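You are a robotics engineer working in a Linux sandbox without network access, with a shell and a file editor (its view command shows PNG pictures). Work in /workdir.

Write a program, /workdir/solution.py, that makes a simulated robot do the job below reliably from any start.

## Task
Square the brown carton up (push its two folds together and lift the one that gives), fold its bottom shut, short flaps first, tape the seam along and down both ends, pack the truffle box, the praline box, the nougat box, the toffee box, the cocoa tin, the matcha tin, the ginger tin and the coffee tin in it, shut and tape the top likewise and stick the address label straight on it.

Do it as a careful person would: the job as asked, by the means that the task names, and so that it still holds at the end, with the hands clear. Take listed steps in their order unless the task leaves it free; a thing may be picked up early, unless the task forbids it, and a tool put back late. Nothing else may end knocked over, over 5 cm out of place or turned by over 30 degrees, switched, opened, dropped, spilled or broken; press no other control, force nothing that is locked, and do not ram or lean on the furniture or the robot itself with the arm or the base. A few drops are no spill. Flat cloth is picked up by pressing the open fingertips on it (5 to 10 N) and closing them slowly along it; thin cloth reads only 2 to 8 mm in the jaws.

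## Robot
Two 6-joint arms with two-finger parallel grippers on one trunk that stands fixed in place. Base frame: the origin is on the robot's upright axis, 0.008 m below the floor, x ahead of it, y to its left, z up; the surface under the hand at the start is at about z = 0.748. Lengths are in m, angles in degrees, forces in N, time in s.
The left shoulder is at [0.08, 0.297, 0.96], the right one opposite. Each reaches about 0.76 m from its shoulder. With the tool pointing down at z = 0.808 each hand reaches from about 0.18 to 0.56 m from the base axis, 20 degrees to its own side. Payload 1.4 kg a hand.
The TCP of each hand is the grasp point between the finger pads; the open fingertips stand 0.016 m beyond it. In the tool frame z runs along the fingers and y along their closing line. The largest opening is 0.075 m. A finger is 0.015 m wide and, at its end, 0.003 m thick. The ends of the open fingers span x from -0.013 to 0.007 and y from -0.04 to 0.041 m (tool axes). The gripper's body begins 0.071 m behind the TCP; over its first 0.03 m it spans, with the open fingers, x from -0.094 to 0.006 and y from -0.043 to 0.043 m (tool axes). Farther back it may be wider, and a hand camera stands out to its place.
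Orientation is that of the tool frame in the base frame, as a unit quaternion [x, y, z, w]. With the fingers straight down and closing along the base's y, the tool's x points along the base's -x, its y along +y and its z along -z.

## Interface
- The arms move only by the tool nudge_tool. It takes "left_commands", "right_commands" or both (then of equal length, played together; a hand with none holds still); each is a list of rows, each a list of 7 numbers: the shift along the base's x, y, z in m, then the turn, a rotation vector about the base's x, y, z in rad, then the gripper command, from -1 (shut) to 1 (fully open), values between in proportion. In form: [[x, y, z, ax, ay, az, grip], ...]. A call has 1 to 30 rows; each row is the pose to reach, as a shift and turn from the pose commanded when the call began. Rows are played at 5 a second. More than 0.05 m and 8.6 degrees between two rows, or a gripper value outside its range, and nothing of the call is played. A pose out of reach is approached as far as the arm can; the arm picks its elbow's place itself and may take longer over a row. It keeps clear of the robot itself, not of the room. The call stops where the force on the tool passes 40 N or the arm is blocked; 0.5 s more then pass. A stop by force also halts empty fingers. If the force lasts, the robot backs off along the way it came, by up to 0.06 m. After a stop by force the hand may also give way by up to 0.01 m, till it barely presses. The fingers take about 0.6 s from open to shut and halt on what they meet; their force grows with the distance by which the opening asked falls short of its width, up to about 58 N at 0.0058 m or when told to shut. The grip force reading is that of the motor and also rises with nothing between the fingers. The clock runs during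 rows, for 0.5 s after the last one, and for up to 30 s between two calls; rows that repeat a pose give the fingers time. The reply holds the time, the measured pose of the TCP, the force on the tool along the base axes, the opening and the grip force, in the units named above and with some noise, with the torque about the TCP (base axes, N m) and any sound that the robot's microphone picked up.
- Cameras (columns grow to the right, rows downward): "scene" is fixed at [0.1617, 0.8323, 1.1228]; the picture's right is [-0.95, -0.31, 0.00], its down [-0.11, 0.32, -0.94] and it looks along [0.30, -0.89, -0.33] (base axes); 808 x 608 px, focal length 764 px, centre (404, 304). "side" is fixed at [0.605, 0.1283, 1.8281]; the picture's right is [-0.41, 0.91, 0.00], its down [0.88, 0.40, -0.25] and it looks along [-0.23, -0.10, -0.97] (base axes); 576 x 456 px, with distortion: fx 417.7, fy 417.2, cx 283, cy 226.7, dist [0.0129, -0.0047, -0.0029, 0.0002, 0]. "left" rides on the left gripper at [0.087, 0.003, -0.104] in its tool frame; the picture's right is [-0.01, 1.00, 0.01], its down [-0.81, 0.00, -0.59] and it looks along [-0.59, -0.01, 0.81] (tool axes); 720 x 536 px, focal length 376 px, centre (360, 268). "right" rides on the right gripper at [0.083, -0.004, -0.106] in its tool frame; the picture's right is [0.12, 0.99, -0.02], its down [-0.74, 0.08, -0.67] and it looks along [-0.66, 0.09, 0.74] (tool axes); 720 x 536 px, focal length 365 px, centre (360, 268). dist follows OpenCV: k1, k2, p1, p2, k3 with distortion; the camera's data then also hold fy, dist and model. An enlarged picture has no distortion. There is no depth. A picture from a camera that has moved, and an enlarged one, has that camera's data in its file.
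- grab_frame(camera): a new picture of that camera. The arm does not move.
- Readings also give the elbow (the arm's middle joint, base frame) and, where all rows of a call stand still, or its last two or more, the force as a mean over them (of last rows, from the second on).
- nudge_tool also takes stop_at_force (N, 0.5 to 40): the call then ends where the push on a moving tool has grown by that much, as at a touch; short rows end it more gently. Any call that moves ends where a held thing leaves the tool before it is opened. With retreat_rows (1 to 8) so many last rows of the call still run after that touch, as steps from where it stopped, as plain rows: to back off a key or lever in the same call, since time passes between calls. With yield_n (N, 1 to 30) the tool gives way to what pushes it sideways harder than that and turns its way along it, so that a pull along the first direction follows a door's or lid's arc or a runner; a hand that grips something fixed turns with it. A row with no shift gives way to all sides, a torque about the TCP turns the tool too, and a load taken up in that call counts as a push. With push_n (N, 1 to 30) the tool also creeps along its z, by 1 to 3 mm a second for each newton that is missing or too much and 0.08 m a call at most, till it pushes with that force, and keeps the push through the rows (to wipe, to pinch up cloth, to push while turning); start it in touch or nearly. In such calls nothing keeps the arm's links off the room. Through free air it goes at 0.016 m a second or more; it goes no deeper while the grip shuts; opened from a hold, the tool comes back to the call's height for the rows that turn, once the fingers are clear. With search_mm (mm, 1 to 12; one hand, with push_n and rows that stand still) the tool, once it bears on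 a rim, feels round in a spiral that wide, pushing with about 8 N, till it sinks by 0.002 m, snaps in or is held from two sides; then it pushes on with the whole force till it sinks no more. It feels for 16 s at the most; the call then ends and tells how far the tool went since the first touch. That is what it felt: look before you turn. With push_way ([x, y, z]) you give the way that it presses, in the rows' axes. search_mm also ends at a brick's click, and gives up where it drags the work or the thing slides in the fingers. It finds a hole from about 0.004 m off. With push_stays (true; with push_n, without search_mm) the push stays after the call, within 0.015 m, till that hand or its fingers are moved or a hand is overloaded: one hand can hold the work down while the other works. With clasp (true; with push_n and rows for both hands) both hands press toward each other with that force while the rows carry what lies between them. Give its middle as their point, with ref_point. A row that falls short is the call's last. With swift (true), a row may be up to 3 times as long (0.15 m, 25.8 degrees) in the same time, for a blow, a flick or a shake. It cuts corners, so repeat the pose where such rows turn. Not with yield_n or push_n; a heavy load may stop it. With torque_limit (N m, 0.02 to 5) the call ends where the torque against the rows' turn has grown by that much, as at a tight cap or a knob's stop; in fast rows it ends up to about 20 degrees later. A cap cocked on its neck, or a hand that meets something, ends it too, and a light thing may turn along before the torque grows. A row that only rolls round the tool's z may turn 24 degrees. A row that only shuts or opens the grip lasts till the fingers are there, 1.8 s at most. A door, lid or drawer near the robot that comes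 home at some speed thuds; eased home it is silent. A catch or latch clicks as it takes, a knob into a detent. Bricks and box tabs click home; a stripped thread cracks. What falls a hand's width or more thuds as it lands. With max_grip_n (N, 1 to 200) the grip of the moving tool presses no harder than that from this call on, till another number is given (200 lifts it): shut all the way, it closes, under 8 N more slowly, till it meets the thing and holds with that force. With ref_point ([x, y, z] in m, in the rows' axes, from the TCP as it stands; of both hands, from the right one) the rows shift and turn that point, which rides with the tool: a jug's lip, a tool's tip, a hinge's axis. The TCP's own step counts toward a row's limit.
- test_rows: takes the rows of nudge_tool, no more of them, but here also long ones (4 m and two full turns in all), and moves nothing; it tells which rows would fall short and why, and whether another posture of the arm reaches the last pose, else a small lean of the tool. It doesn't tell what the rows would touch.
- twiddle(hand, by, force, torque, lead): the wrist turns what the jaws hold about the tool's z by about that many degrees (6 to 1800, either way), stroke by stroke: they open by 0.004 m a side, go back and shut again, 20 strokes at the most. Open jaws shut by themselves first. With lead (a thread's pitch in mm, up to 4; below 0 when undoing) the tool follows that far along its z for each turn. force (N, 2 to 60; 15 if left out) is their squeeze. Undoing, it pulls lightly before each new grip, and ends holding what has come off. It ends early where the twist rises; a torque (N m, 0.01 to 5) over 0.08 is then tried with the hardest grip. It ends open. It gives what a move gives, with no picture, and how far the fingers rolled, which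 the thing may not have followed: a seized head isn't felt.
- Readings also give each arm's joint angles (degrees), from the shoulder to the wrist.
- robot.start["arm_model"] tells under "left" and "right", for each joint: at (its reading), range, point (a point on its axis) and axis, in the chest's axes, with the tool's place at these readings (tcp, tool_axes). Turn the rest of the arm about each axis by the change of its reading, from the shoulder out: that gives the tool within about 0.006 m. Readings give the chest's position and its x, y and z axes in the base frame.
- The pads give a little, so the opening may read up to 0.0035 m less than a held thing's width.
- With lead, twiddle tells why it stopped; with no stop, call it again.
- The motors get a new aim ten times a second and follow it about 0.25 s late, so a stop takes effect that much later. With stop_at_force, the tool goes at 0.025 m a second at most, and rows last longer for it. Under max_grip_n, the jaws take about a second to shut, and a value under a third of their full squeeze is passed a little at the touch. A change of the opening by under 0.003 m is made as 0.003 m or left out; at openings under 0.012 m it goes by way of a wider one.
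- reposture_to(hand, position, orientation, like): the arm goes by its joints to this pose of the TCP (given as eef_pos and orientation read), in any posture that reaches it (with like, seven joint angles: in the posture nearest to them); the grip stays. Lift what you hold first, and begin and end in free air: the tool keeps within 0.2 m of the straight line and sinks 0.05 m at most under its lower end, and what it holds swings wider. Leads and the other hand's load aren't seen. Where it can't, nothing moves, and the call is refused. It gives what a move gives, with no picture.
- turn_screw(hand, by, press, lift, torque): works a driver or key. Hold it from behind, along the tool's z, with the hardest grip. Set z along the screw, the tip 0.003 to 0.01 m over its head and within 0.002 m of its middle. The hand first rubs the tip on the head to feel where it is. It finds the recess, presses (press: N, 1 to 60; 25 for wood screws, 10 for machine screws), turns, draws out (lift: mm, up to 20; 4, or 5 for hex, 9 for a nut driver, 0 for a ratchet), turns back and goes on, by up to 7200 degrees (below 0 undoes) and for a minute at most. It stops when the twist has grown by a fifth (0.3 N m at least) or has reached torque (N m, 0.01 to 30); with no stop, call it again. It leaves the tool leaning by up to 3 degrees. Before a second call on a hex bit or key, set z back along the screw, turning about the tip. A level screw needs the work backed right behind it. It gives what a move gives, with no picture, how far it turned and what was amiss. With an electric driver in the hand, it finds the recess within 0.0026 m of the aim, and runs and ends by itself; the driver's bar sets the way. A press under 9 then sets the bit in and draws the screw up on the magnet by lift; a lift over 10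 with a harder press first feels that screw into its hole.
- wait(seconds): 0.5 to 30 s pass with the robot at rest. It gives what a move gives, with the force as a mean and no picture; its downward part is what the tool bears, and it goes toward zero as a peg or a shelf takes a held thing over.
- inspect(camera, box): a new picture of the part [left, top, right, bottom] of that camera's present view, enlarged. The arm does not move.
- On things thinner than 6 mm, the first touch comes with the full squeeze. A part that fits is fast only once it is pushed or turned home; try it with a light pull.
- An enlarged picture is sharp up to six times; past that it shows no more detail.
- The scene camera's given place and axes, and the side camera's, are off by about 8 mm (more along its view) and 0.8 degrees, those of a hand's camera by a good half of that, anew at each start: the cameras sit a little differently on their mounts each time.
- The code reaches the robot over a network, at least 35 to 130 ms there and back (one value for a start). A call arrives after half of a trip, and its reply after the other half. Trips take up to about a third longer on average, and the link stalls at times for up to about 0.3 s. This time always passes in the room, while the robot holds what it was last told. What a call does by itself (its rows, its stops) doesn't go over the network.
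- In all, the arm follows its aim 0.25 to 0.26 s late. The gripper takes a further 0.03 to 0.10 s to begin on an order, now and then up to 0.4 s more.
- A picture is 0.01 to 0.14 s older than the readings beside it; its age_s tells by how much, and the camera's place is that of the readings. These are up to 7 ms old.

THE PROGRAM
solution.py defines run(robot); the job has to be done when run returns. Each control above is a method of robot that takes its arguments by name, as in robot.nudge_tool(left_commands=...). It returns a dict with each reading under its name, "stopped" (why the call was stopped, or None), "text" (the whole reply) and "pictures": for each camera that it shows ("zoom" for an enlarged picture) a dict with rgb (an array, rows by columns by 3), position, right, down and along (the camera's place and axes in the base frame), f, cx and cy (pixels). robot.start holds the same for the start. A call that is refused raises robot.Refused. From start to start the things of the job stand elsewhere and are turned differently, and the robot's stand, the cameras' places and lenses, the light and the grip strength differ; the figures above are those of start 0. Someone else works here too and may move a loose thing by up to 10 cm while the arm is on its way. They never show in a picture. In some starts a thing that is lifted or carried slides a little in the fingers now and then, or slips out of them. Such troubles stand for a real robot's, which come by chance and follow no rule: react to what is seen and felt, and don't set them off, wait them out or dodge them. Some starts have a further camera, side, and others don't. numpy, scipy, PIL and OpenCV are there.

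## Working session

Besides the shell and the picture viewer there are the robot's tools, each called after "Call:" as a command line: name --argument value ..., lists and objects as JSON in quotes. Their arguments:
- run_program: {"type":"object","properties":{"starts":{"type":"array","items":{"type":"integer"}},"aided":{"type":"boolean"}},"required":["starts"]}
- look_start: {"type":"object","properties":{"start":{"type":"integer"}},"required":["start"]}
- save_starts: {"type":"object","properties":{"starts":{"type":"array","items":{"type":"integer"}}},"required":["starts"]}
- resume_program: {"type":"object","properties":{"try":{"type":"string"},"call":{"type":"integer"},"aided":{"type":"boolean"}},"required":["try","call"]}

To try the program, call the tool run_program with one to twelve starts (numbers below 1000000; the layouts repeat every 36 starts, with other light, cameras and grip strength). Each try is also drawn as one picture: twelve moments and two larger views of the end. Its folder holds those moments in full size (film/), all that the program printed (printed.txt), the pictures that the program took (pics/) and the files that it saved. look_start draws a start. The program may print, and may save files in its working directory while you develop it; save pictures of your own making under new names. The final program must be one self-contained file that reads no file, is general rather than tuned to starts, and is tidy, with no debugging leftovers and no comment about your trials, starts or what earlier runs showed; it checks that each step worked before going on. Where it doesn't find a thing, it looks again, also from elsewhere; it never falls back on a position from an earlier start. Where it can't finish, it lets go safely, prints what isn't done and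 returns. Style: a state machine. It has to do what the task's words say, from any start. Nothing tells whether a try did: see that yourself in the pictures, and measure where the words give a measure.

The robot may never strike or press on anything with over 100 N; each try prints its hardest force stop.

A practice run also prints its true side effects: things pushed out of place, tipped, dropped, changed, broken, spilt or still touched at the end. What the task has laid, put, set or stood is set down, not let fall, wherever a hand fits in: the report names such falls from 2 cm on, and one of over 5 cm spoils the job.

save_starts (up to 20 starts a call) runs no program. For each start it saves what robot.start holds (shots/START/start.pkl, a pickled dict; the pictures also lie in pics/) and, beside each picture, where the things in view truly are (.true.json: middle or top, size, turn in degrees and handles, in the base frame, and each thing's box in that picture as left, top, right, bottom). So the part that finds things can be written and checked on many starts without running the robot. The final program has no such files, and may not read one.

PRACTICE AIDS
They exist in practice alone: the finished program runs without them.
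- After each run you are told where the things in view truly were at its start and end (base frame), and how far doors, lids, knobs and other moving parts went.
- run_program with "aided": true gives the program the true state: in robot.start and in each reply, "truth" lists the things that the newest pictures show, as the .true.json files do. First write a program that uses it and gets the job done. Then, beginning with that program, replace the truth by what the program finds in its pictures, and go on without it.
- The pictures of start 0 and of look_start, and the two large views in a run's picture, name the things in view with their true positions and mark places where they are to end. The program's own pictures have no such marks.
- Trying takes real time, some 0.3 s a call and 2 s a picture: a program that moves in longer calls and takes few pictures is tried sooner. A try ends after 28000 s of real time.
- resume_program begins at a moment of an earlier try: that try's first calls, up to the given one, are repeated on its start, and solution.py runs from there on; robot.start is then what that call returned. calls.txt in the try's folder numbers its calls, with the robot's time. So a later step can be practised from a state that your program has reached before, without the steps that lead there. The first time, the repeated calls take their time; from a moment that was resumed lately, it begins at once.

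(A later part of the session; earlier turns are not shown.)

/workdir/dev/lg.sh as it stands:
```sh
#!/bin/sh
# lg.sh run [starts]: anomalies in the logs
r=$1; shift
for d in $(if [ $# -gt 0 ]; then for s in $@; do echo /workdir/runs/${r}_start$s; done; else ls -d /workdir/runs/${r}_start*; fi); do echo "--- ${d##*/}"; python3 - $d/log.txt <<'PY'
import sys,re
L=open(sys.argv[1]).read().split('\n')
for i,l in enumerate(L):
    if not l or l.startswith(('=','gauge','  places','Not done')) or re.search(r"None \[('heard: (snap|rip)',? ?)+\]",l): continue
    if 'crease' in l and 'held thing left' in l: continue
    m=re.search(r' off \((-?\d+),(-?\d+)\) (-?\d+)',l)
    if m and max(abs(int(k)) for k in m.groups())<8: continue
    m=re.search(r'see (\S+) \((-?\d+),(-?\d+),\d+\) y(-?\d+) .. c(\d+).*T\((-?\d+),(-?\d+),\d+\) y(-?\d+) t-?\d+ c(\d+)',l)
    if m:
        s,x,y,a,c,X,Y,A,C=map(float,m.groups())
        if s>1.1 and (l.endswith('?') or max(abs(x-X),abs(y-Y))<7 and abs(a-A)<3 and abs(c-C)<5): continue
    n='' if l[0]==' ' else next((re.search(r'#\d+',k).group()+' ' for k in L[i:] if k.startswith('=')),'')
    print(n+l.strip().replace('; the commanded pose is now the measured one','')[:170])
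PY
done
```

```bash
cd /workdir; ls; wc src/*; ls runs | tail -12; dev/lg.sh 114 19 21 23 24 25 | grep -v "bare 0\|slip" | cut -c1-220 | head -120
```

```text
__pycache__
dev
pics
runs
shots
solution.py
src
start0
   315   1758  13234 src/1_core.py
   287   1686  14579 src/2_rig.py
   297   2036  16380 src/3_see.py
   189   1189   9287 src/4_things.py
    85    530   4009 src/5_carton.py
   362   2847  18583 src/6_plans.py
   245   1718  14463 src/7_cell.py
   355   2450  20488 src/8_moving.py
   496   3347  28774 src/90_work.py
   290   1315  12841 src/91_job.py
     6     46    293 src/mk.sh
  2927  18922 152931 total
110_start46
111_start46
112_start46
113_start46
114_start18
114_start19
114_start20
114_start21
114_start22
114_start23
114_start24
114_start25
--- 114_start19
#61 see 1.32 (404,76,6) y-73 LY c2 f-0/-1/0/-2 |
#83 see 1.19 (385,126,76) y-72 LY c66 f0/-2/3/-2 |
#96 see 1.27 (408,79,78) y-82 LY c69 f0/-0/-1/-1 |
#124 see 1.22 (437,58,81) y-86 LY c78 f-0/-0/1/-1 |
#142 see 1.28 (421,-121,131) y-45 UP c76 f0/1/-2/1 |
#159 see 1.27 (418,-128,131) y-46 UP c94 f1/1/-2/0 |
#181 see 1.25 (438,-155,131) y-44 UP c88 f66/1/-1/-0 |
#203 see 1.26 (423,-131,131) y-44 UP c87 f66/65/-2/-0 |
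#220 see 1.27 (425,-136,131) y-41 UP c88 f93/66/-2/-1 |
#239 see 1.24 (422,-134,131) y-42 UP c88 f93/93/-2/-0 |
#260 see 1.22 (417,-141,130) y-44 UP c88 f93/93/46/-1 |
#280 see 1.28 (434,-135,131) y-44 UP c87 f93/93/47/48 |
#346 see 1.25 (433,-135,131) y-44 UP c87 f90/90/90/89 |
#385 MOVED coffee tin by (14,-85,0)
#389 see 1.27 (434,-135,131) y-44 UP c87 f90/90/90/89 |
#405 see 1.25 (434,-132,131) y-75 UP c87 f90/89/90/89 |
#419 see 1.21 (454,-126,84) y-73 LY c90 f-0/3/3/-0 |
#436 see 1.19 (423,49,54) y-120 UP c90 f2/-0/1/1 |
#649 see 1.19 (421,53,54) y-120 UP c90 f0/2/2/-0 |
#664 see 1.15 (479,-117,54) y-46 UP c90 f3/-0/-1/2 |
#685 see 1.19 (490,-120,54) y-46 UP c90 f65/0/-0/1 |
#707 see 1.20 (488,-121,54) y-46 UP c90 f65/65/-1/1 |
#724 see 1.23 (487,-118,53) y-45 UP c90 f93/65/-1/1 |
#741 see 1.22 (490,-123,54) y-47 UP c90 f93/93/-1/2 |
#755 see 1.18 (483,-125,54) y-45 UP c90 f93/93/-1/1 |
#774 see 1.19 (484,-125,53) y-45 UP c90 f94/93/45/1 |
#794 see 1.24 (484,-124,54) y-45 UP c90 f94/93/45/43 |
#860 see 1.19 (481,-124,54) y-44 UP c90 f90/90/90/89 |
#866 see 1.20 (479,-124,54) y-44 UP c90 f90/90/89/89 |
#911 see 1.08 (483,-124,53) y-44 UP c90 f90/90/89/89 |
#915 see 1.09 (484,-125,53) y-44 UP c90 f90/90/89/90 |
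!! 930 slide.back_off None ['stopped in row 6 (right hand): the held thing left the tool; the commanded pose is now the']
#934 see 1.11 (523,-74,54) y-44 UP c90 f90/90/89/90 |
!! 947 put_down.lower stopped in row 2 (right hand): the force on the tool passed its limit at 55 N (the readings are from after the stop) ['stopped in row 2 (right hand)
!! 949 put_down.lower stopped in row 10 (right hand): the force on the tool passed its limit at 47 N (the readings are from after the stop) ['stopped in row 10 (right han
#953 return_gun: the hand cannot get at the tape gun
#968 see 0.99 (524,-73,53) y-44 UP c90 f90/90/89/90 |
#968 return_gun: the hand cannot get at the tape gun
#983 see 0.98 (523,-72,53) y-44 UP c90 f90/90/89/90 |
#983 return_gun: the hand cannot get at the tape gun
#998 see 0.98 (523,-72,53) y-44 UP c90 f90/90/89/90 |
#998 return_gun: the hand cannot get at the tape gun
#1013 see 0.98 (523,-72,53) y-44 UP c90 f90/90/89/90 |
#1013 return_gun: the hand cannot get at the tape gun
#1028 see 0.98 (523,-72,53) y-44 UP c90 f90/90/89/90 |
#1028 return_gun: the hand cannot get at the tape gun
--- 114_start21
#79 see 1.29 (452,86,7) y-92 LY c2 f2/-1/-1/-0 |
#102 see 1.21 (446,95,76) y-94 LY c66 f1/0/2/-1 |
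#128 see 1.24 (523,126,81) y-97 LY c77 f1/-0/3/-0 |
#142 see 1.22 (426,-116,131) y-46 UP c67 f0/1/2/-2 |
#159 see 1.25 (432,-132,131) y-46 UP c94 f1/1/2/-1 |
#181 see 1.25 (448,-154,131) y-47 UP c88 f66/1/2/-3 |
#203 see 1.23 (442,-139,131) y-48 UP c89 f66/65/1/-3 |
#218 see 1.22 (441,-142,131) y-46 UP c88 f93/65/1/-3 |
#235 see 1.23 (442,-143,131) y-47 UP c88 f93/94/1/-3 |
#254 see 1.27 (442,-156,130) y-47 UP c88 f93/94/39/-3 |
#273 see 1.25 (459,-148,131) y-48 UP c88 f93/94/39/47 |
#336 see 1.27 (461,-147,130) y-48 UP c88 f90/90/89/91 |
#398 see 1.28 (462,-148,130) y-48 UP c88 f90/90/87/92 |
#414 see 1.29 (428,-131,130) y-75 UP c87 f90/90/88/91 |
#428 see 1.15 (456,-130,83) y-74 LY c90 f-1/1/2/-2 |
#445 see 1.17 (412,41,54) y-120 UP c90 f3/-1/2/1 |
#507 pack: the truffle box has shifted
#514 see 1.15 (412,44,54) y-120 UP c90 f2/-0/2/0 |
#683 see 1.13 (413,45,54) y-120 UP c90 f1/-1/1/-0 |
#698 see 1.11 (480,-122,54) y-47 UP c90 f3/-1/1/-1 |
#721 see 1.12 (494,-125,54) y-45 UP c90 f65/-0/1/-2 |
#743 see 1.13 (492,-126,54) y-45 UP c90 f65/65/1/-1 |
#762 see 1.13 (491,-122,53) y-45 UP c90 f93/65/0/-1 |
#779 see 1.11 (488,-125,54) y-46 UP c90 f93/93/2/-1 |
#797 see 1.13 (488,-124,53) y-46 UP c90 f93/93/44/-1 |
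#818 see 1.19 (495,-127,53) y-47 UP c90 f93/93/43/46 |
#888 see 1.23 (494,-127,54) y-47 UP c90 f90/90/89/91 |
#894 see 1.23 (494,-127,54) y-47 UP c90 f90/90/89/91 |
!! 908 slide.back_off None ['stopped in row 4 (right hand): the held thing left the tool; the commanded pose is now the']
#913 see 1.24 (399,-161,53) y-78 UP c90 f90/90/87/89 |
!! 919 take_label.nip stopped in row 10 (right hand): the force on the tool passed its limit at 52 N (the readings are from after the stop) ['stopped in row 10 (right han
#957 see 1.15 (400,-162,53) y-78 UP c90 f90/90/87/88 |
#961 see 1.15 (400,-162,53) y-78 UP c90 f90/90/86/87 |
#975 see 1.15 (399,-71,52) y-78 UP c90 f90/90/86/87 |
The carton is packed, taped and labelled.
--- 114_start23
not found label feeder
not found tape gun
not found label feeder
not found label feeder
not found label feeder
not found label feeder
not found label feeder
not found label feeder
not found label feeder
not found label feeder
not found label feeder
not found label feeder
not found label feeder
#69 survey: the label feeder is not to be found
#76 see 1.04 (271,-228,7) y-126 LY c3 f-0/-0/-1/1 |
not found label feeder
not found tape gun
not found cocoa tin
not found label feeder
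not found label feeder
not found label feeder
not found label feeder
not found label feeder
not found label feeder
not found label feeder
not found label feeder
not found label feeder
not found label feeder
not found label feeder
#155 survey: the label feeder is not to be found
#162 see 1.05 (269,-229,7) y-127 LY c3 f-0/0/-1/1 |
not found label feeder
not found tape gun
not found cocoa tin
not found label feeder
not found label feeder
```

Call:
save_starts --starts '[18,19,20,21,22,23,24,25]'

```text
shots/18: start.pkl, pics/000_scene.true.json, pics/000_right.true.json, pics/000_left.true.json, pics/000_side.true.json
shots/19: start.pkl, pics/000_scene.true.json, pics/000_right.true.json, pics/000_left.true.json, pics/000_side.true.json
shots/20: start.pkl, pics/000_scene.true.json, pics/000_right.true.json, pics/000_left.true.json, pics/000_side.true.json
shots/21: start.pkl, pics/000_scene.true.json, pics/000_right.true.json, pics/000_left.true.json, pics/000_side.true.json
shots/22: start.pkl, pics/000_scene.true.json, pics/000_right.true.json, pics/000_left.true.json, pics/000_side.true.json
shots/23: start.pkl, pics/000_scene.true.json, pics/000_right.true.json, pics/000_left.true.json, pics/000_side.true.json
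shots/24: start.pkl, pics/000_scene.true.json, pics/000_right.true.json, pics/000_left.true.json, pics/000_side.true.json
shots/25: start.pkl, pics/000_scene.true.json, pics/000_right.true.json, pics/000_left.true.json, pics/000_side.true.json
```

```bash
cd /workdir; cat src/1_core.py src/2_rig.py
```

```text
import math
import re
from collections import Counter
from contextlib import suppress
from copy import copy
from functools import cache, cached_property
from itertools import product, takewhile

import numpy as np
import cv2
from scipy.spatial.transform import Rotation

X, Y, Z = np.eye(3)


# ---------------------------------------------------------------- geometry

def vec(*a):
    return np.array(a, float)


def norm(v):
    return float(np.linalg.norm(v))


def unit(v):
    return np.asarray(v, float) / norm(v)


def sin(deg):
    return math.sin(math.radians(deg))


def cos(deg):
    return math.cos(math.radians(deg))


def heading(deg):
    return vec(cos(deg), sin(deg), 0)


def bearing(v):
    return math.degrees(math.atan2(v[1], v[0]))


def wrap(deg, period=360):
    return (deg + period / 2) % period - period / 2


def expm(w):
    return cv2.Rodrigues(np.asarray(w, float))[0]


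def rot(axis, deg):
    return expm(unit(axis) * math.radians(deg))


def rotvec(R):
    return Rotation.from_matrix(R).as_rotvec()


def angle(A, B):
    return math.degrees(norm(rotvec(A @ B.T)))


def frame(z, x):
    """Tool axes with the fingers along z and the camera's side toward x."""
    z = unit(z)
    x = unit(x - z * np.dot(x, z))
    return np.column_stack([x, np.cross(z, x), z])


class Pose:
    """A place and three axes. `a @ b` chains two poses or carries points (rows) out of frame a."""

    def __init__(self, p=(0, 0, 0), R=np.eye(3)):
        self.p, self.R = np.array(p, float), np.array(R, float)

    def __matmul__(self, other):
        if isinstance(other, Pose):
            return Pose(self.p + self.R @ other.p, self.R @ other.R)
        return np.asarray(other, float) @ self.R.T + self.p

    def __add__(self, shift):
        return Pose(self.p + shift, self.R)

    def inv(self):
        return Pose(-self.R.T @ self.p, self.R.T)

    def toward(self, other, s):
        return Pose(self.p + (other.p - self.p) * s, expm(rotvec(other.R @ self.R.T) * s) @ self.R)

    @property
    def yaw(self):
        return bearing(self.R[:, 0])

    def back(self, d):
        """The tool drawn back along its fingers."""
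        return self + -d * self.R[:, 2]


def twist(x):
    return Pose(x[:3], expm(x[3:]))


def flat(p, yaw):
    return Pose(p, rot(Z, yaw))


# ---------------------------------------------------------------- kinematics

TIP = vec(-.003, 0, .016)
STIFFNESS = vec(80, 80, 80, 10, 10, 10)


def tip_at(point, R, tip=TIP):
    return Pose(point - R @ tip, R)


def hand_balls(opening):
    """Balls (x, y, z, radius) that fill the gripper, in tool axes."""
    balls = []
    for z, xs, out, r in ((.011, (-.008, .002), .002, .005), (0, (-.009, .001), .003, .007),
                          (-.018, (-.022, -.002), .005, .010), (-.038, (-.048, -.026, -.005), .008, .013),
                          (-.058, (-.082, -.055, -.03, -.007), .011, .014)):
        balls += [(x, s * (opening / 2 + out), z, r) for x in xs for s in (1, -1)]
    balls += [(x, y, -.086, .023) for x in (-.075, -.044, -.013) for y in (-.024, .024)]
    balls += [(-.044, 0, -.125, .04), (-.044, 0, -.166, .042), (.095, 0, -.118, .019)]
    balls += [(x, 0, -.125, .009) for x in (.01, .03, .05, .07)]
    return np.array(balls)


class Chain:
    """One arm: base yaw, three pitch joints, wrist yaw and roll."""
    USED = [0, 1, 3, 4, 5, 6]
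    LEVEL = np.radians([0, 0, 90, 0, 90, 0])

    def __init__(self, model, chest):
        used = self.USED
        self.limits = np.radians(model['range'])[used]
        self.zero = np.radians(model['at'])[used]
        self.points = chest @ np.array(model['point'])[used]
        self.axes = np.array([unit(chest.R @ model['axis'][i]) for i in used])
        self.tool = chest @ Pose(model['tcp'], Rotation.from_matrix(np.array(model['tool_axes']).T).as_matrix())
        self.tool, self.points, self.axes = self.joints(self.LEVEL)
        self.zero = self.LEVEL
        base, shoulder, elbow, pitch, yaw, roll = self.points
        self.base, self.shoulder = base, shoulder
        self.upper, self.fore, self.neck = norm(elbow - shoulder), norm(pitch - elbow), yaw[0] - pitch[0]
        self.bend = math.atan2(pitch[2] - elbow[2], pitch[0] - elbow[0])
        centre = vec(yaw[0], roll[1], roll[2])
        self.wrist = self.tool.inv() @ centre
        self.sign = np.sign([self.axes[0, 2], 1, 1, 1, self.axes[4, 2], self.axes[5, 0]])
        links = [(1, shoulder + (elbow - shoulder) * s, .048 + .01 * s ** 3) for s in (0, .25, .5, .75, 1)]
        links += [(2, pitch - X * d, .04 + .06 * d) for d in (0, .05, .1, .15, .2)]
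        links += [(3, centre + Z * .055, .04), (3, (pitch + centre) / 2 + Z * .035, .036)]
        self.link, self.link_ball = [k[0] for k in links], np.array([[*k[1], k[2]] for k in links])

    def frames(self, Q):
        """Turn and shift of each link for rows of joint angles."""
        R, t, out = np.eye(3)[None], np.zeros((1, 3)), []
        for axis, point, a in zip(self.axes, self.points, (np.atleast_2d(Q) - self.zero).T):
            K = np.array([[0, -axis[2], axis[1]], [axis[2], 0, -axis[0]], [-axis[1], axis[0], 0]])
            step = np.eye(3) + np.sin(a)[:, None, None] * K + (1 - np.cos(a))[:, None, None] * (K @ K)
            t = t + (R @ (point - step @ point)[..., None])[..., 0]
            R = R @ step
            out.append((R, t))
        return out

    def joints(self, q):
        links = [Pose(t[0], R[0]) for R, t in self.frames(q)]
        return (links[-1] @ self.tool, np.array([k @ p for k, p in zip(links, self.points)]),
                np.array([k.R @ a for k, a in zip(links, self.axes)]))

    def pose(self, q):
        R, t = self.frames(q)[-1]
        return Pose(t[0], R[0]) @ self.tool

    def balls(self, Q, hand):
        """Centres (rows, balls, 3) and radii of the arm's balls, then of the given ones of the hand."""
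        links = self.frames(Q)
        arm = np.stack([links[i][0] @ b[:3] + links[i][1] for i, b in zip(self.link, self.link_ball)], 1)
        R, t = links[-1]
        tool = (self.tool @ hand[:, :3]) @ R.transpose(0, 2, 1) + t[:, None]
        return np.concatenate([arm, tool], 1), np.r_[self.link_ball[:, 3], hand[:, 3]]

    def solve_all(self, P, R):
        """Joint angles for rows of tool places and axes, and their margins in degrees (below 0: out of reach)."""
        w = P + R @ self.wrist - self.base
        turn = np.arctan2(w[:, 1], w[:, 0])
        c, s = np.cos(turn), np.sin(turn)
        yaw = np.arcsin(np.clip(c * R[:, 1, 2] - s * R[:, 0, 2], -1, 1))
        pitch = (np.arctan2(-R[:, 2, 2], c * R[:, 0, 2] + s * R[:, 1, 2]) + np.pi / 2) % (2 * np.pi) - np.pi / 2
        roll = np.arctan2(c * R[:, 1, 0] - s * R[:, 0, 0], c * R[:, 1, 1] - s * R[:, 0, 1])
        a = np.hypot(w[:, 0], w[:, 1]) - (self.shoulder[0] - self.base[0]) - self.neck * np.cos(pitch)
        b = w[:, 2] - (self.shoulder[2] - self.base[2]) + self.neck * np.sin(pitch)
        d = np.hypot(a, b)
        elbow = np.arccos(np.clip((d * d - self.upper ** 2 - self.fore ** 2) / (2 * self.upper * self.fore), -1, 1))
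        lift = np.arctan2(a, b) - np.arctan2(self.fore * np.sin(elbow), self.upper + self.fore * np.cos(elbow))
        elbow += self.bend - np.pi / 2
        Q = self.LEVEL + self.sign * np.column_stack([turn, lift, elbow, pitch - lift - elbow, yaw, roll])
        margin = np.degrees(np.minimum(Q - self.limits[:, 0], self.limits[:, 1] - Q).min(1))
        return Q, np.minimum(margin, (self.upper + self.fore - d) * 1000)

    def solve(self, pose):
        Q, margin = self.solve_all(pose.p[None], pose.R[None])
        return Q[0], margin[0]

    def strain(self, q, forces):
        """How far the soft joints give while the arm exerts (force, point) pairs."""
        _, points, axes = self.joints(q)
        return sum(np.sum(axes * np.cross(at - points, force), 1) for force, at in forces) / STIFFNESS


# ---------------------------------------------------------------- room and paths

class Block:
    """An obstacle: a box with a pose and half sizes."""

    def __init__(self, pose, half):
        self.pose, self.half = pose, np.array(half, float)

    def distance(self, points):
        x, y, z = np.moveaxis(np.abs((points - self.pose.p) @ self.pose.R) - self.half, -1, 0)
        return np.sqrt(sum(np.maximum(d, 0) ** 2 for d in (x, y, z))) + np.minimum(np.maximum(np.maximum(x, y), z), 0)


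ROBOT = [Block(Pose(middle), half) for middle, half in (
    ((.02, 0, .62), (.135, .49, .275)), ((.06, .3, .94), (.055, .06, .05)), ((.06, -.3, .94), (.055, .06, .05)),
    ((-.03, 0, 1.2), (.035, .04, .5)), ((-.03, 0, 1.56), (.12, .12, .1)))]


def gap_between(a, b):
    """Least gap between two sets of balls, row by row."""
    squares = (a[0] ** 2).sum(2)[:, :, None] + (b[0] ** 2).sum(2)[:, None] - 2 * a[0] @ b[0].swapaxes(1, 2)
    return (np.sqrt(np.abs(squares)) - a[1][:, None] - b[1]).reshape(len(squares), -1).min(1)


class Space:
    """The room as one arm has it, with its hand's balls and the other arm's. The robot keeps its body clear of open fingers."""
    OPEN_FINGERS = hand_balls(.075)[[4, 5, 10, 11, 18, 19, 24, 25]] + (0, 0, 0, .012)

    def __init__(self, chain, hand, blocks, other=None):
        self.chain, self.hand, self.blocks, self.other = chain, np.vstack([hand, self.OPEN_FINGERS]), ROBOT + list(blocks), other
        self.slack = np.r_[np.full(len(chain.link), .008), np.clip(np.linalg.norm(self.hand[:, :3], axis=1) * .05, 0, .008)]
        self.middles, self.spans = np.array([(b.pose.p, np.abs(b.pose.R) @ b.half) for b in self.blocks]).swapaxes(0, 1)

    def gaps(self, Q):
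        """The least gap in each posture, as far as it is under 0.03 m."""
        centres, radii = self.chain.balls(Q, self.hand)
        centres, radii, own = centres[:, 2:], (radii + self.slack)[2:], len(self.chain.link) - 2
        low, high = centres.min(0), centres.max(0)
        middle, span = (low + high) / 2, (high - low) / 2 + radii[:, None] + .03
        real = -len(self.OPEN_FINGERS)
        gap = np.minimum(.03, .02 + gap_between((centres[:, :3], radii[:3]), (centres[:, own:real], radii[own:real])))
        close = (np.abs(middle - self.middles[:, None]) < span + self.spans[:, None]).all(2)
        close[:, 0] = close[len(ROBOT):, real:] = False
        for block, near in zip(self.blocks, close):
            if near.any():
                gap = np.minimum(gap, (block.distance(centres[:, near]) - radii[near]).min(1))
        if self.other is not None:
            close = (np.abs(middle - self.other[0][0, :, None]) < span + self.other[1][:, None, None]).all(2)
            close[:, real:] = False
            if close.any():
                near, theirs = close.any(0), close.any(1)
                gap = np.minimum(gap, gap_between((centres[:, near], radii[near]), (self.other[0][:, theirs], self.other[1][theirs])))
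        return gap

    def route(self, q0, q1, margin=.02, shunned=()):
        """Joint way points from q0 to q1, round the shunned blocks if that can be. Near its ends the way may be as tight as they are."""
        ends, spaces = np.array([q0, q1]), [self] + ([Space(self.chain, self.hand, shunned)] if shunned else [])
        tights = [np.minimum(space.gaps(ends) - .001, margin) for space in spaces]

        def free(a, b):
            Q = np.linspace(a, b, int(np.abs(b - a).max() / .025) + 2)
            wider = np.maximum(np.abs(Q[:, None] - ends).max(2) - .03, 0) * .03
            return all((space.gaps(Q) >= np.minimum((tight + wider).min(1), margin)).all() for space, tight in zip(spaces, tights))

        if free(q0, q1):
            return [q0, q1]
        rng = np.random.default_rng(0)
        low = np.maximum(self.chain.limits[:, 0] + .1, ends.min(0) - .8)
        high = np.minimum(self.chain.limits[:, 1] - .1, ends.max(0) + .8)
        low[2] = max(low[2], .5)
        trees = [[(q0, None)], [(q1, None)]]
        for i in range(500 if shunned else 2000):
            tree, other = trees[i % 2], trees[1 - i % 2]
            aim = rng.uniform(low, high)
            near = min(tree, key=lambda node: norm(node[0] - aim))
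            new = near[0] + (aim - near[0]) * min(1, rng.uniform(.15, .7) / norm(aim - near[0]))
            if not free(near[0], new):
                continue
            tree.append((new, near))
            meet = min(other, key=lambda node: norm(node[0] - new))
            if free(new, meet[0]):
                halves = [[], []]
                for half, node in ((halves[i % 2], tree[-1]), (halves[1 - i % 2], meet)):
                    while node:
                        half.append(node[0])
                        node = node[1]
                return shortened(halves[0][::-1] + halves[1], free, rng)
        return self.route(q0, q1, margin if shunned else margin / 2) if margin > .008 else None


def shortened(way, free, rng):
    for _ in range(60):
        if len(way) < 3:
            break
        i, j = sorted(rng.choice(len(way) - 1, 2, replace=False))
        a, b = (way[k] + (way[k + 1] - way[k]) * rng.uniform() for k in (i, j))
        if free(way[i], way[j + 1]):
            way = way[:i + 1] + way[j + 1:]
        elif free(a, b):
            way = way[:i + 1] + [a, b] + way[j + 1:]
    return way


# ---------------------------------------------------------------- moving the arms

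class Trouble(Exception):
    """A step did not work."""


class Aim:
    """A way point: tool pose, the force to exert at a tool point there, and the jaws' opening (None: as before)."""

    def __init__(self, pose, force=(0, 0, 0), opening=None, at=TIP):
        self.pose, self.force, self.opening, self.at = pose, np.array(force, float), opening, at

    def __add__(self, shift):
        return Aim(self.pose + shift, self.force, self.opening, self.at)

    def exerting(self, force=(0, 0, 0), opening=None):
        return Aim(self.pose, force, opening, self.at)

    def within(self, frame):
        return Aim(frame @ self.pose, frame.R @ self.force, self.opening, self.at)

    def toward(self, other, s):
        pose = self.pose.toward(other.pose, s)
        start, end = self.pose @ other.at, other.pose @ other.at
        return Aim(tip_at(start + (end - start) * s, pose.R, other.at), self.force + (other.force - self.force) * s,
                   other.opening, other.at)


class Arm:
    FULL = .075
    MOST = np.radians([5, 5, 5, 14, 14, 8])

    def __init__(self, name, model, reading):
        self.name, self.model, self.chest = name, model, Pose(reading['chest position'])
        self.chain = self.nominal = Chain(model, self.chest)
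        self.side, self.errors = np.sign(self.chain.base[1]), np.zeros(15)
        self.held, self.grip, self.busy, self.adrift = None, None, False, False
        self.read(reading)
        self.opening = self.width
        self.restart()

    def calibrate(self, errors):
        """Take these errors into account: six joint offsets, the base's shift, the camera's shift and turn."""
        q = self.solve(self.aim.pose)[0] + errors[:6] - self.errors[:6]
        self.errors, self.chain = errors, Chain(self.model, self.chest + errors[6:9])
        self.aim = Aim(self.chain.pose(q), self.aim.force, None, self.aim.at)

    def camera(self, read_q, mount, errors=None):
        """Where the hand's camera truly is at these joint readings."""
        errors = self.errors if errors is None else errors
        return self.nominal.pose(read_q + errors[:6]) @ mount @ twist(errors[9:]) + errors[6:9]

    def read(self, reading):
        key = self.name + '_'
        self.read_pose = Pose(reading[key + 'eef_pos'], Rotation.from_quat(reading[key + 'orientation']).as_matrix())
        self.read_q = self.nominal.solve(self.read_pose)[0]
        self.force = np.array(reading.get(key + 'mean force', reading[key + 'ft_force']))
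        self.width, self.squeeze = reading[key + 'gripper_width'], reading[key + 'gripper_force']

    def restart(self):
        """After a stop the arm is told to stay where it is."""
        self.command, self.aim = self.read_pose, Aim(self.pose)
        self.relax()

    def relax(self):
        self.bias, self.shift = np.zeros(6), np.zeros(3)

    @property
    def q(self):
        return self.read_q + self.errors[:6]

    @property
    def pose(self):
        return self.chain.pose(self.q)

    def solve(self, pose):
        return self.chain.solve(pose)

    def reach(self, pose):
        return self.solve(pose)[1]

    def hand(self, opening=None):
        balls = hand_balls(self.width if opening is None else opening)
        return np.vstack([balls, self.held.balls(self.grip.inv())]) if self.held else balls

    def balls(self, Q=None, hand=None):
        """The room that the other arm has to leave to this one."""
        centres, radii = self.chain.balls(self.q if Q is None else Q, self.hand() if hand is None else hand)
        index = np.arange(len(radii)) - len(self.chain.link)
        return centres, radii + np.select([index < 0, index < len(hand_balls(0))], (.03, .02))

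    def row(self, aim):
        """The command that brings the soft arm, with its offsets, to an aim."""
        q = self.solve(aim.pose + self.shift)[0]
        forces = [(aim.force, aim.pose @ aim.at)]
        if self.held:
            forces.append((Z * self.held.WEIGHT, aim.pose @ self.grip.inv() @ self.held.BALANCE))
        strain = self.chain.strain(q, forces)
        return self.nominal.pose(np.clip(q + strain + self.bias - self.errors[:6], *(self.chain.limits + (.02, -.02)).T))

    def lag(self):
        """How far the tool's working point is from its aim."""
        return self.aim.pose @ self.aim.at - self.pose @ self.aim.at

    def correct(self):
        """Add to the joints' commands what they fell short by."""
        change = self.solve(self.aim.pose)[0] - self.q
        self.bias = (self.bias + change) / max(np.abs((self.bias + change) / self.MOST).max(), 1)

    def urge(self, shift):
        """Shift the commands from now on, without changing the aims."""
        self.shift = (self.shift + shift) / max(norm(self.shift + shift) / .04, 1)


class Rig:
    """Both arms and the cameras."""

    def __init__(self, robot, model):
        self.robot, self.heard = robot, []
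        self.left, self.right = self.arms = [Arm(name, model[name], robot.start) for name in ('left', 'right')]

    def other(self, arm):
        return self.right if arm is self.left else self.left

    def call(self, name, **arguments):
        try:
            reply = getattr(self.robot, name)(**arguments)
        except self.robot.Refused as refusal:
            raise Trouble(f'{name} was refused: {refusal}')
        self.heard += [line[7:] for line in reply['text'].split('\n') if line.startswith('heard: ')]
        if 'left_eef_pos' in reply:
            for arm in self.arms:
                arm.read(reply)
        return reply

    def play(self, rows, **options):
        """Play rows of aims, equally many for each arm. Returns why it stopped early, or None."""
        lists = {}
        for arm, aims in rows.items():
            lists[arm], opening, least = [], arm.opening, min(arm.reach(arm.pose), 0) - 1
            for aim in aims:
                if arm.reach(aim.pose) < least:
                    raise Trouble(f'the {arm.name} hand does not reach {np.round(aim.pose.p, 3)}')
                opening = opening if aim.opening is None else aim.opening
                lists[arm].append((arm.row(aim), opening, aim))
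        steps = [{arm: (arm.command, arm.opening, arm.aim) for arm in lists}]
        for row in zip(*lists.values()):
            last, row = steps[-1], dict(zip(lists, row))
            n = max(int(max(norm(row[a][0].p - last[a][0].p) / .048, angle(row[a][0].R, last[a][0].R) / 8.3)) for a in row)
            steps += [{a: (last[a][0].toward(row[a][0], (i + 1) / (n + 1)), *row[a][1:]) for a in row} for i in range(n + 1)]
        return self.send(steps[1:], options)

    def send(self, steps, options):
        """Send rows of (command, opening, aim). Card that springs away from open jaws stops a call, but is no reason to end."""
        while steps:
            part, arms = steps[:30], list(steps[0])
            for arm in arms:
                self.anchor(arm)
            commands = {arm.name + '_commands': [
                [*map(float, step[arm][0].p - arm.command.p), *map(float, rotvec(step[arm][0].R @ arm.command.R.T)),
                 float(np.clip(2 * step[arm][1] / Arm.FULL - 1, -1, 1))] for step in part] for arm in arms}
            reply = self.call('nudge_tool', **commands, **options)
            stopped = reply['stopped'] or ('out of reach' if 'out of reach' in reply['text'] else None)
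            loss = re.search(r'row (\d+) \((left|right) hand\): the held thing left', stopped or '')
            part = part[:max(int(loss[1]), 1)] if loss else part
            for arm in arms:
                (arm.command, arm.opening, arm.aim), arm.adrift = part[-1][arm], arm.adrift or bool(stopped)
            if stopped and not (loss and getattr(self, loss[2]).opening > .005):
                for arm in arms:
                    arm.restart()
                return stopped
            steps = steps[len(part):]
        return None

    def anchor(self, arm):
        """After a stop, tell the arm its pose outright, so that the next rows start from a known one."""
        if arm.adrift:
            pose = arm.row(arm.aim)
            with suppress(Trouble):
                reply = self.call('reposture_to', hand=arm.name, position=pose.p.tolist(),
                                  orientation=Rotation.from_matrix(pose.R).as_quat().tolist())
                arm.command, arm.adrift = (arm.read_pose, True) if reply['stopped'] else (pose, False)

    def go(self, ways, speed=.1, spin=30, hold=0, **options):
        """Move along straight lines through way points (poses or aims), the arms in step."""
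        ways = {arm: [w if isinstance(w, Aim) else Aim(w) for w in (way if isinstance(way, list) else [way])]
                for arm, way in ways.items()}
        rows, last = {arm: [] for arm in ways}, {arm: arm.aim for arm in ways}
        for i in range(max(map(len, ways.values()))):
            aims = {arm: way[min(i, len(way) - 1)] for arm, way in ways.items()}
            seconds = max(max(norm(a.pose @ a.at - last[arm].pose @ a.at) / speed, angle(a.pose.R, last[arm].pose.R) / spin,
                              norm(a.force - last[arm].force) / 15) for arm, a in aims.items())
            n = max(1, math.ceil(seconds * 5 - .2))
            for arm, aim in aims.items():
                rows[arm] += [last[arm].toward(aim, (j + 1) / n) for j in range(n)]
            last = aims
        return self.play({arm: row + row[-1:] * hold for arm, row in rows.items()}, **options)

    def jaws(self, arm, opening, hold=2, **options):
        aim = arm.aim
        return self.play({arm: [Aim(aim.pose, aim.force, opening, aim.at)] * (1 + hold)}, **options)

    def nip(self, arm, bent):
        """Close the jaws by degrees on a sheet that lies aslant between them, and go along as they bend it."""
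        closing = ((0, .028), (0, .02), (0, .016), (.2, .016), (.4, .012), (.6, .012), (.75, .008), (.9, .004), *[(1, 0)] * 4)
        self.play({arm: [arm.aim.toward(bent, share).exerting(opening=opening) for share, opening in closing]}, max_grip_n=200)

    def settle(self, *arms, tolerance=.0015, tries=4):
        """Make up for friction and load until the tools are where they are aimed."""
        for attempt in range(tries):
            late = [arm for arm in arms if norm(arm.lag()) > tolerance + attempt * .0008]
            if not late:
                return
            for arm in late:
                arm.correct()
            self.play({arm: [arm.aim] * 2 for arm in late})

    def back_off(self, shifts, speed=.08):
        """Take the force off and shift the hands, toward their bases as far as their reach needs."""
        ways = {}
        for arm, shift in shifts.items():
            inward = unit((arm.chain.base - arm.aim.pose.p) * (1, 1, 0))
            aims = [arm.aim.exerting() + (shift + inward * d) for d in (0, .01, -.01, .02, -.02, .035, .05)]
            ways[arm] = [arm.aim.exerting(), max(aims, key=lambda aim: min(arm.reach(aim.pose), 2))]
        return self.go(ways, speed)

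    def space(self, arm, blocks, opening=None, other=True):
        return Space(arm.chain, arm.hand(opening), blocks, self.other(arm).balls() if other else None)

    def travel(self, goals, blocks, opening=None, margin=.02, shunned=()):
        """Bring the hands to poses by a free way: together where that is clear, else one after the other."""
        ends, openings = {}, opening if isinstance(opening, dict) else dict.fromkeys(goals, opening)
        for arm, pose in goals.items():
            ends[arm], reach = arm.solve(pose)
            if reach < 0:
                raise Trouble(f'the {arm.name} hand does not reach {np.round(pose.p, 3)}')
        rows = None
        if len(goals) == 2:
            spaces = {arm: self.space(arm, blocks, openings.get(arm), False) for arm in goals}
            ways = {arm: spaces[arm].route(arm.q, q, margin, shunned) for arm, q in ends.items()}
            if all(ways.values()):
                rows = {arm: joint_rows(spaces[arm], way) for arm, way in ways.items()}
                n = max(map(len, rows.values()))
                rows = {arm: np.array(r + r[-1:] * (n - len(r))) for arm, r in rows.items()}
                gaps = gap_between(*(arm.balls(r) for arm, r in rows.items()))
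                if gaps.min() < min(.03, gaps[0] - .002, gaps[-1] - .002):
                    rows = None
        if rows:
            return self.follow(rows, openings)
        waiting = list(goals)
        while waiting:
            for arm in waiting:
                space = self.space(arm, blocks, openings.get(arm))
                apart = gap_between(arm.balls(ends[arm]), space.other)[0] > (0 if waiting[1:] else -.035)
                way = space.route(arm.q, ends[arm], margin, shunned) if apart else None
                if way:
                    break
            else:
                raise Trouble(f'no free way for the {arm.name} hand')
            self.follow({arm: joint_rows(space, way)}, openings)
            waiting.remove(arm)

    def follow(self, rows, openings):
        for arm in rows:
            arm.relax()
        pause = 2 * any(openings.get(arm) is not None and openings[arm] < arm.width - .015 for arm in rows)
        stopped = self.play({arm: [Aim(arm.chain.pose(q), opening=openings.get(arm)) for q in [r[0]] * pause + list(r)] for arm, r in rows.items()})
        ends = {arm: arm.chain.pose(r[-1]) for arm, r in rows.items()}
        if stopped and (stopped != 'out of reach' or any(norm(arm.pose.p - end.p) > .015 for arm, end in ends.items())):
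            raise Trouble(f'an arm was stopped on its way: {stopped}')
        for arm, end in ends.items():
            arm.aim = Aim(end)


def joint_rows(space, way):
    """Rows along joint way points, slow at the ends, at corners and where there is little room."""
    parts = [np.linspace(a, b, int(np.abs(b - a).max() / .03) + 2)[1:] for a, b in zip(way, way[1:])]
    Q = np.vstack([way[0], *parts])
    poses, pace = [space.chain.pose(q) for q in Q], np.interp(space.gaps(Q), (.01, .03), (.35, 1))
    lengths = [max(norm(u.p - v.p) / .04, angle(u.R, v.R) / 8, np.abs(a - b).max() / .15) + 1e-6 for u, v, a, b in zip(poses, poses[1:], Q, Q[1:])]
    pace[np.cumsum([0, *map(len, parts)])] = .3
    far = np.cumsum([0, *lengths])
    pace = (pace + .4 * np.abs(far - far[:, None])).min(1)
    times = np.cumsum([0, *(lengths / pace[1:])])
    return list(np.transpose([np.interp(np.linspace(0, times[-1], int(times[-1]) + 2)[1:], times, joint) for joint in Q.T]))
```

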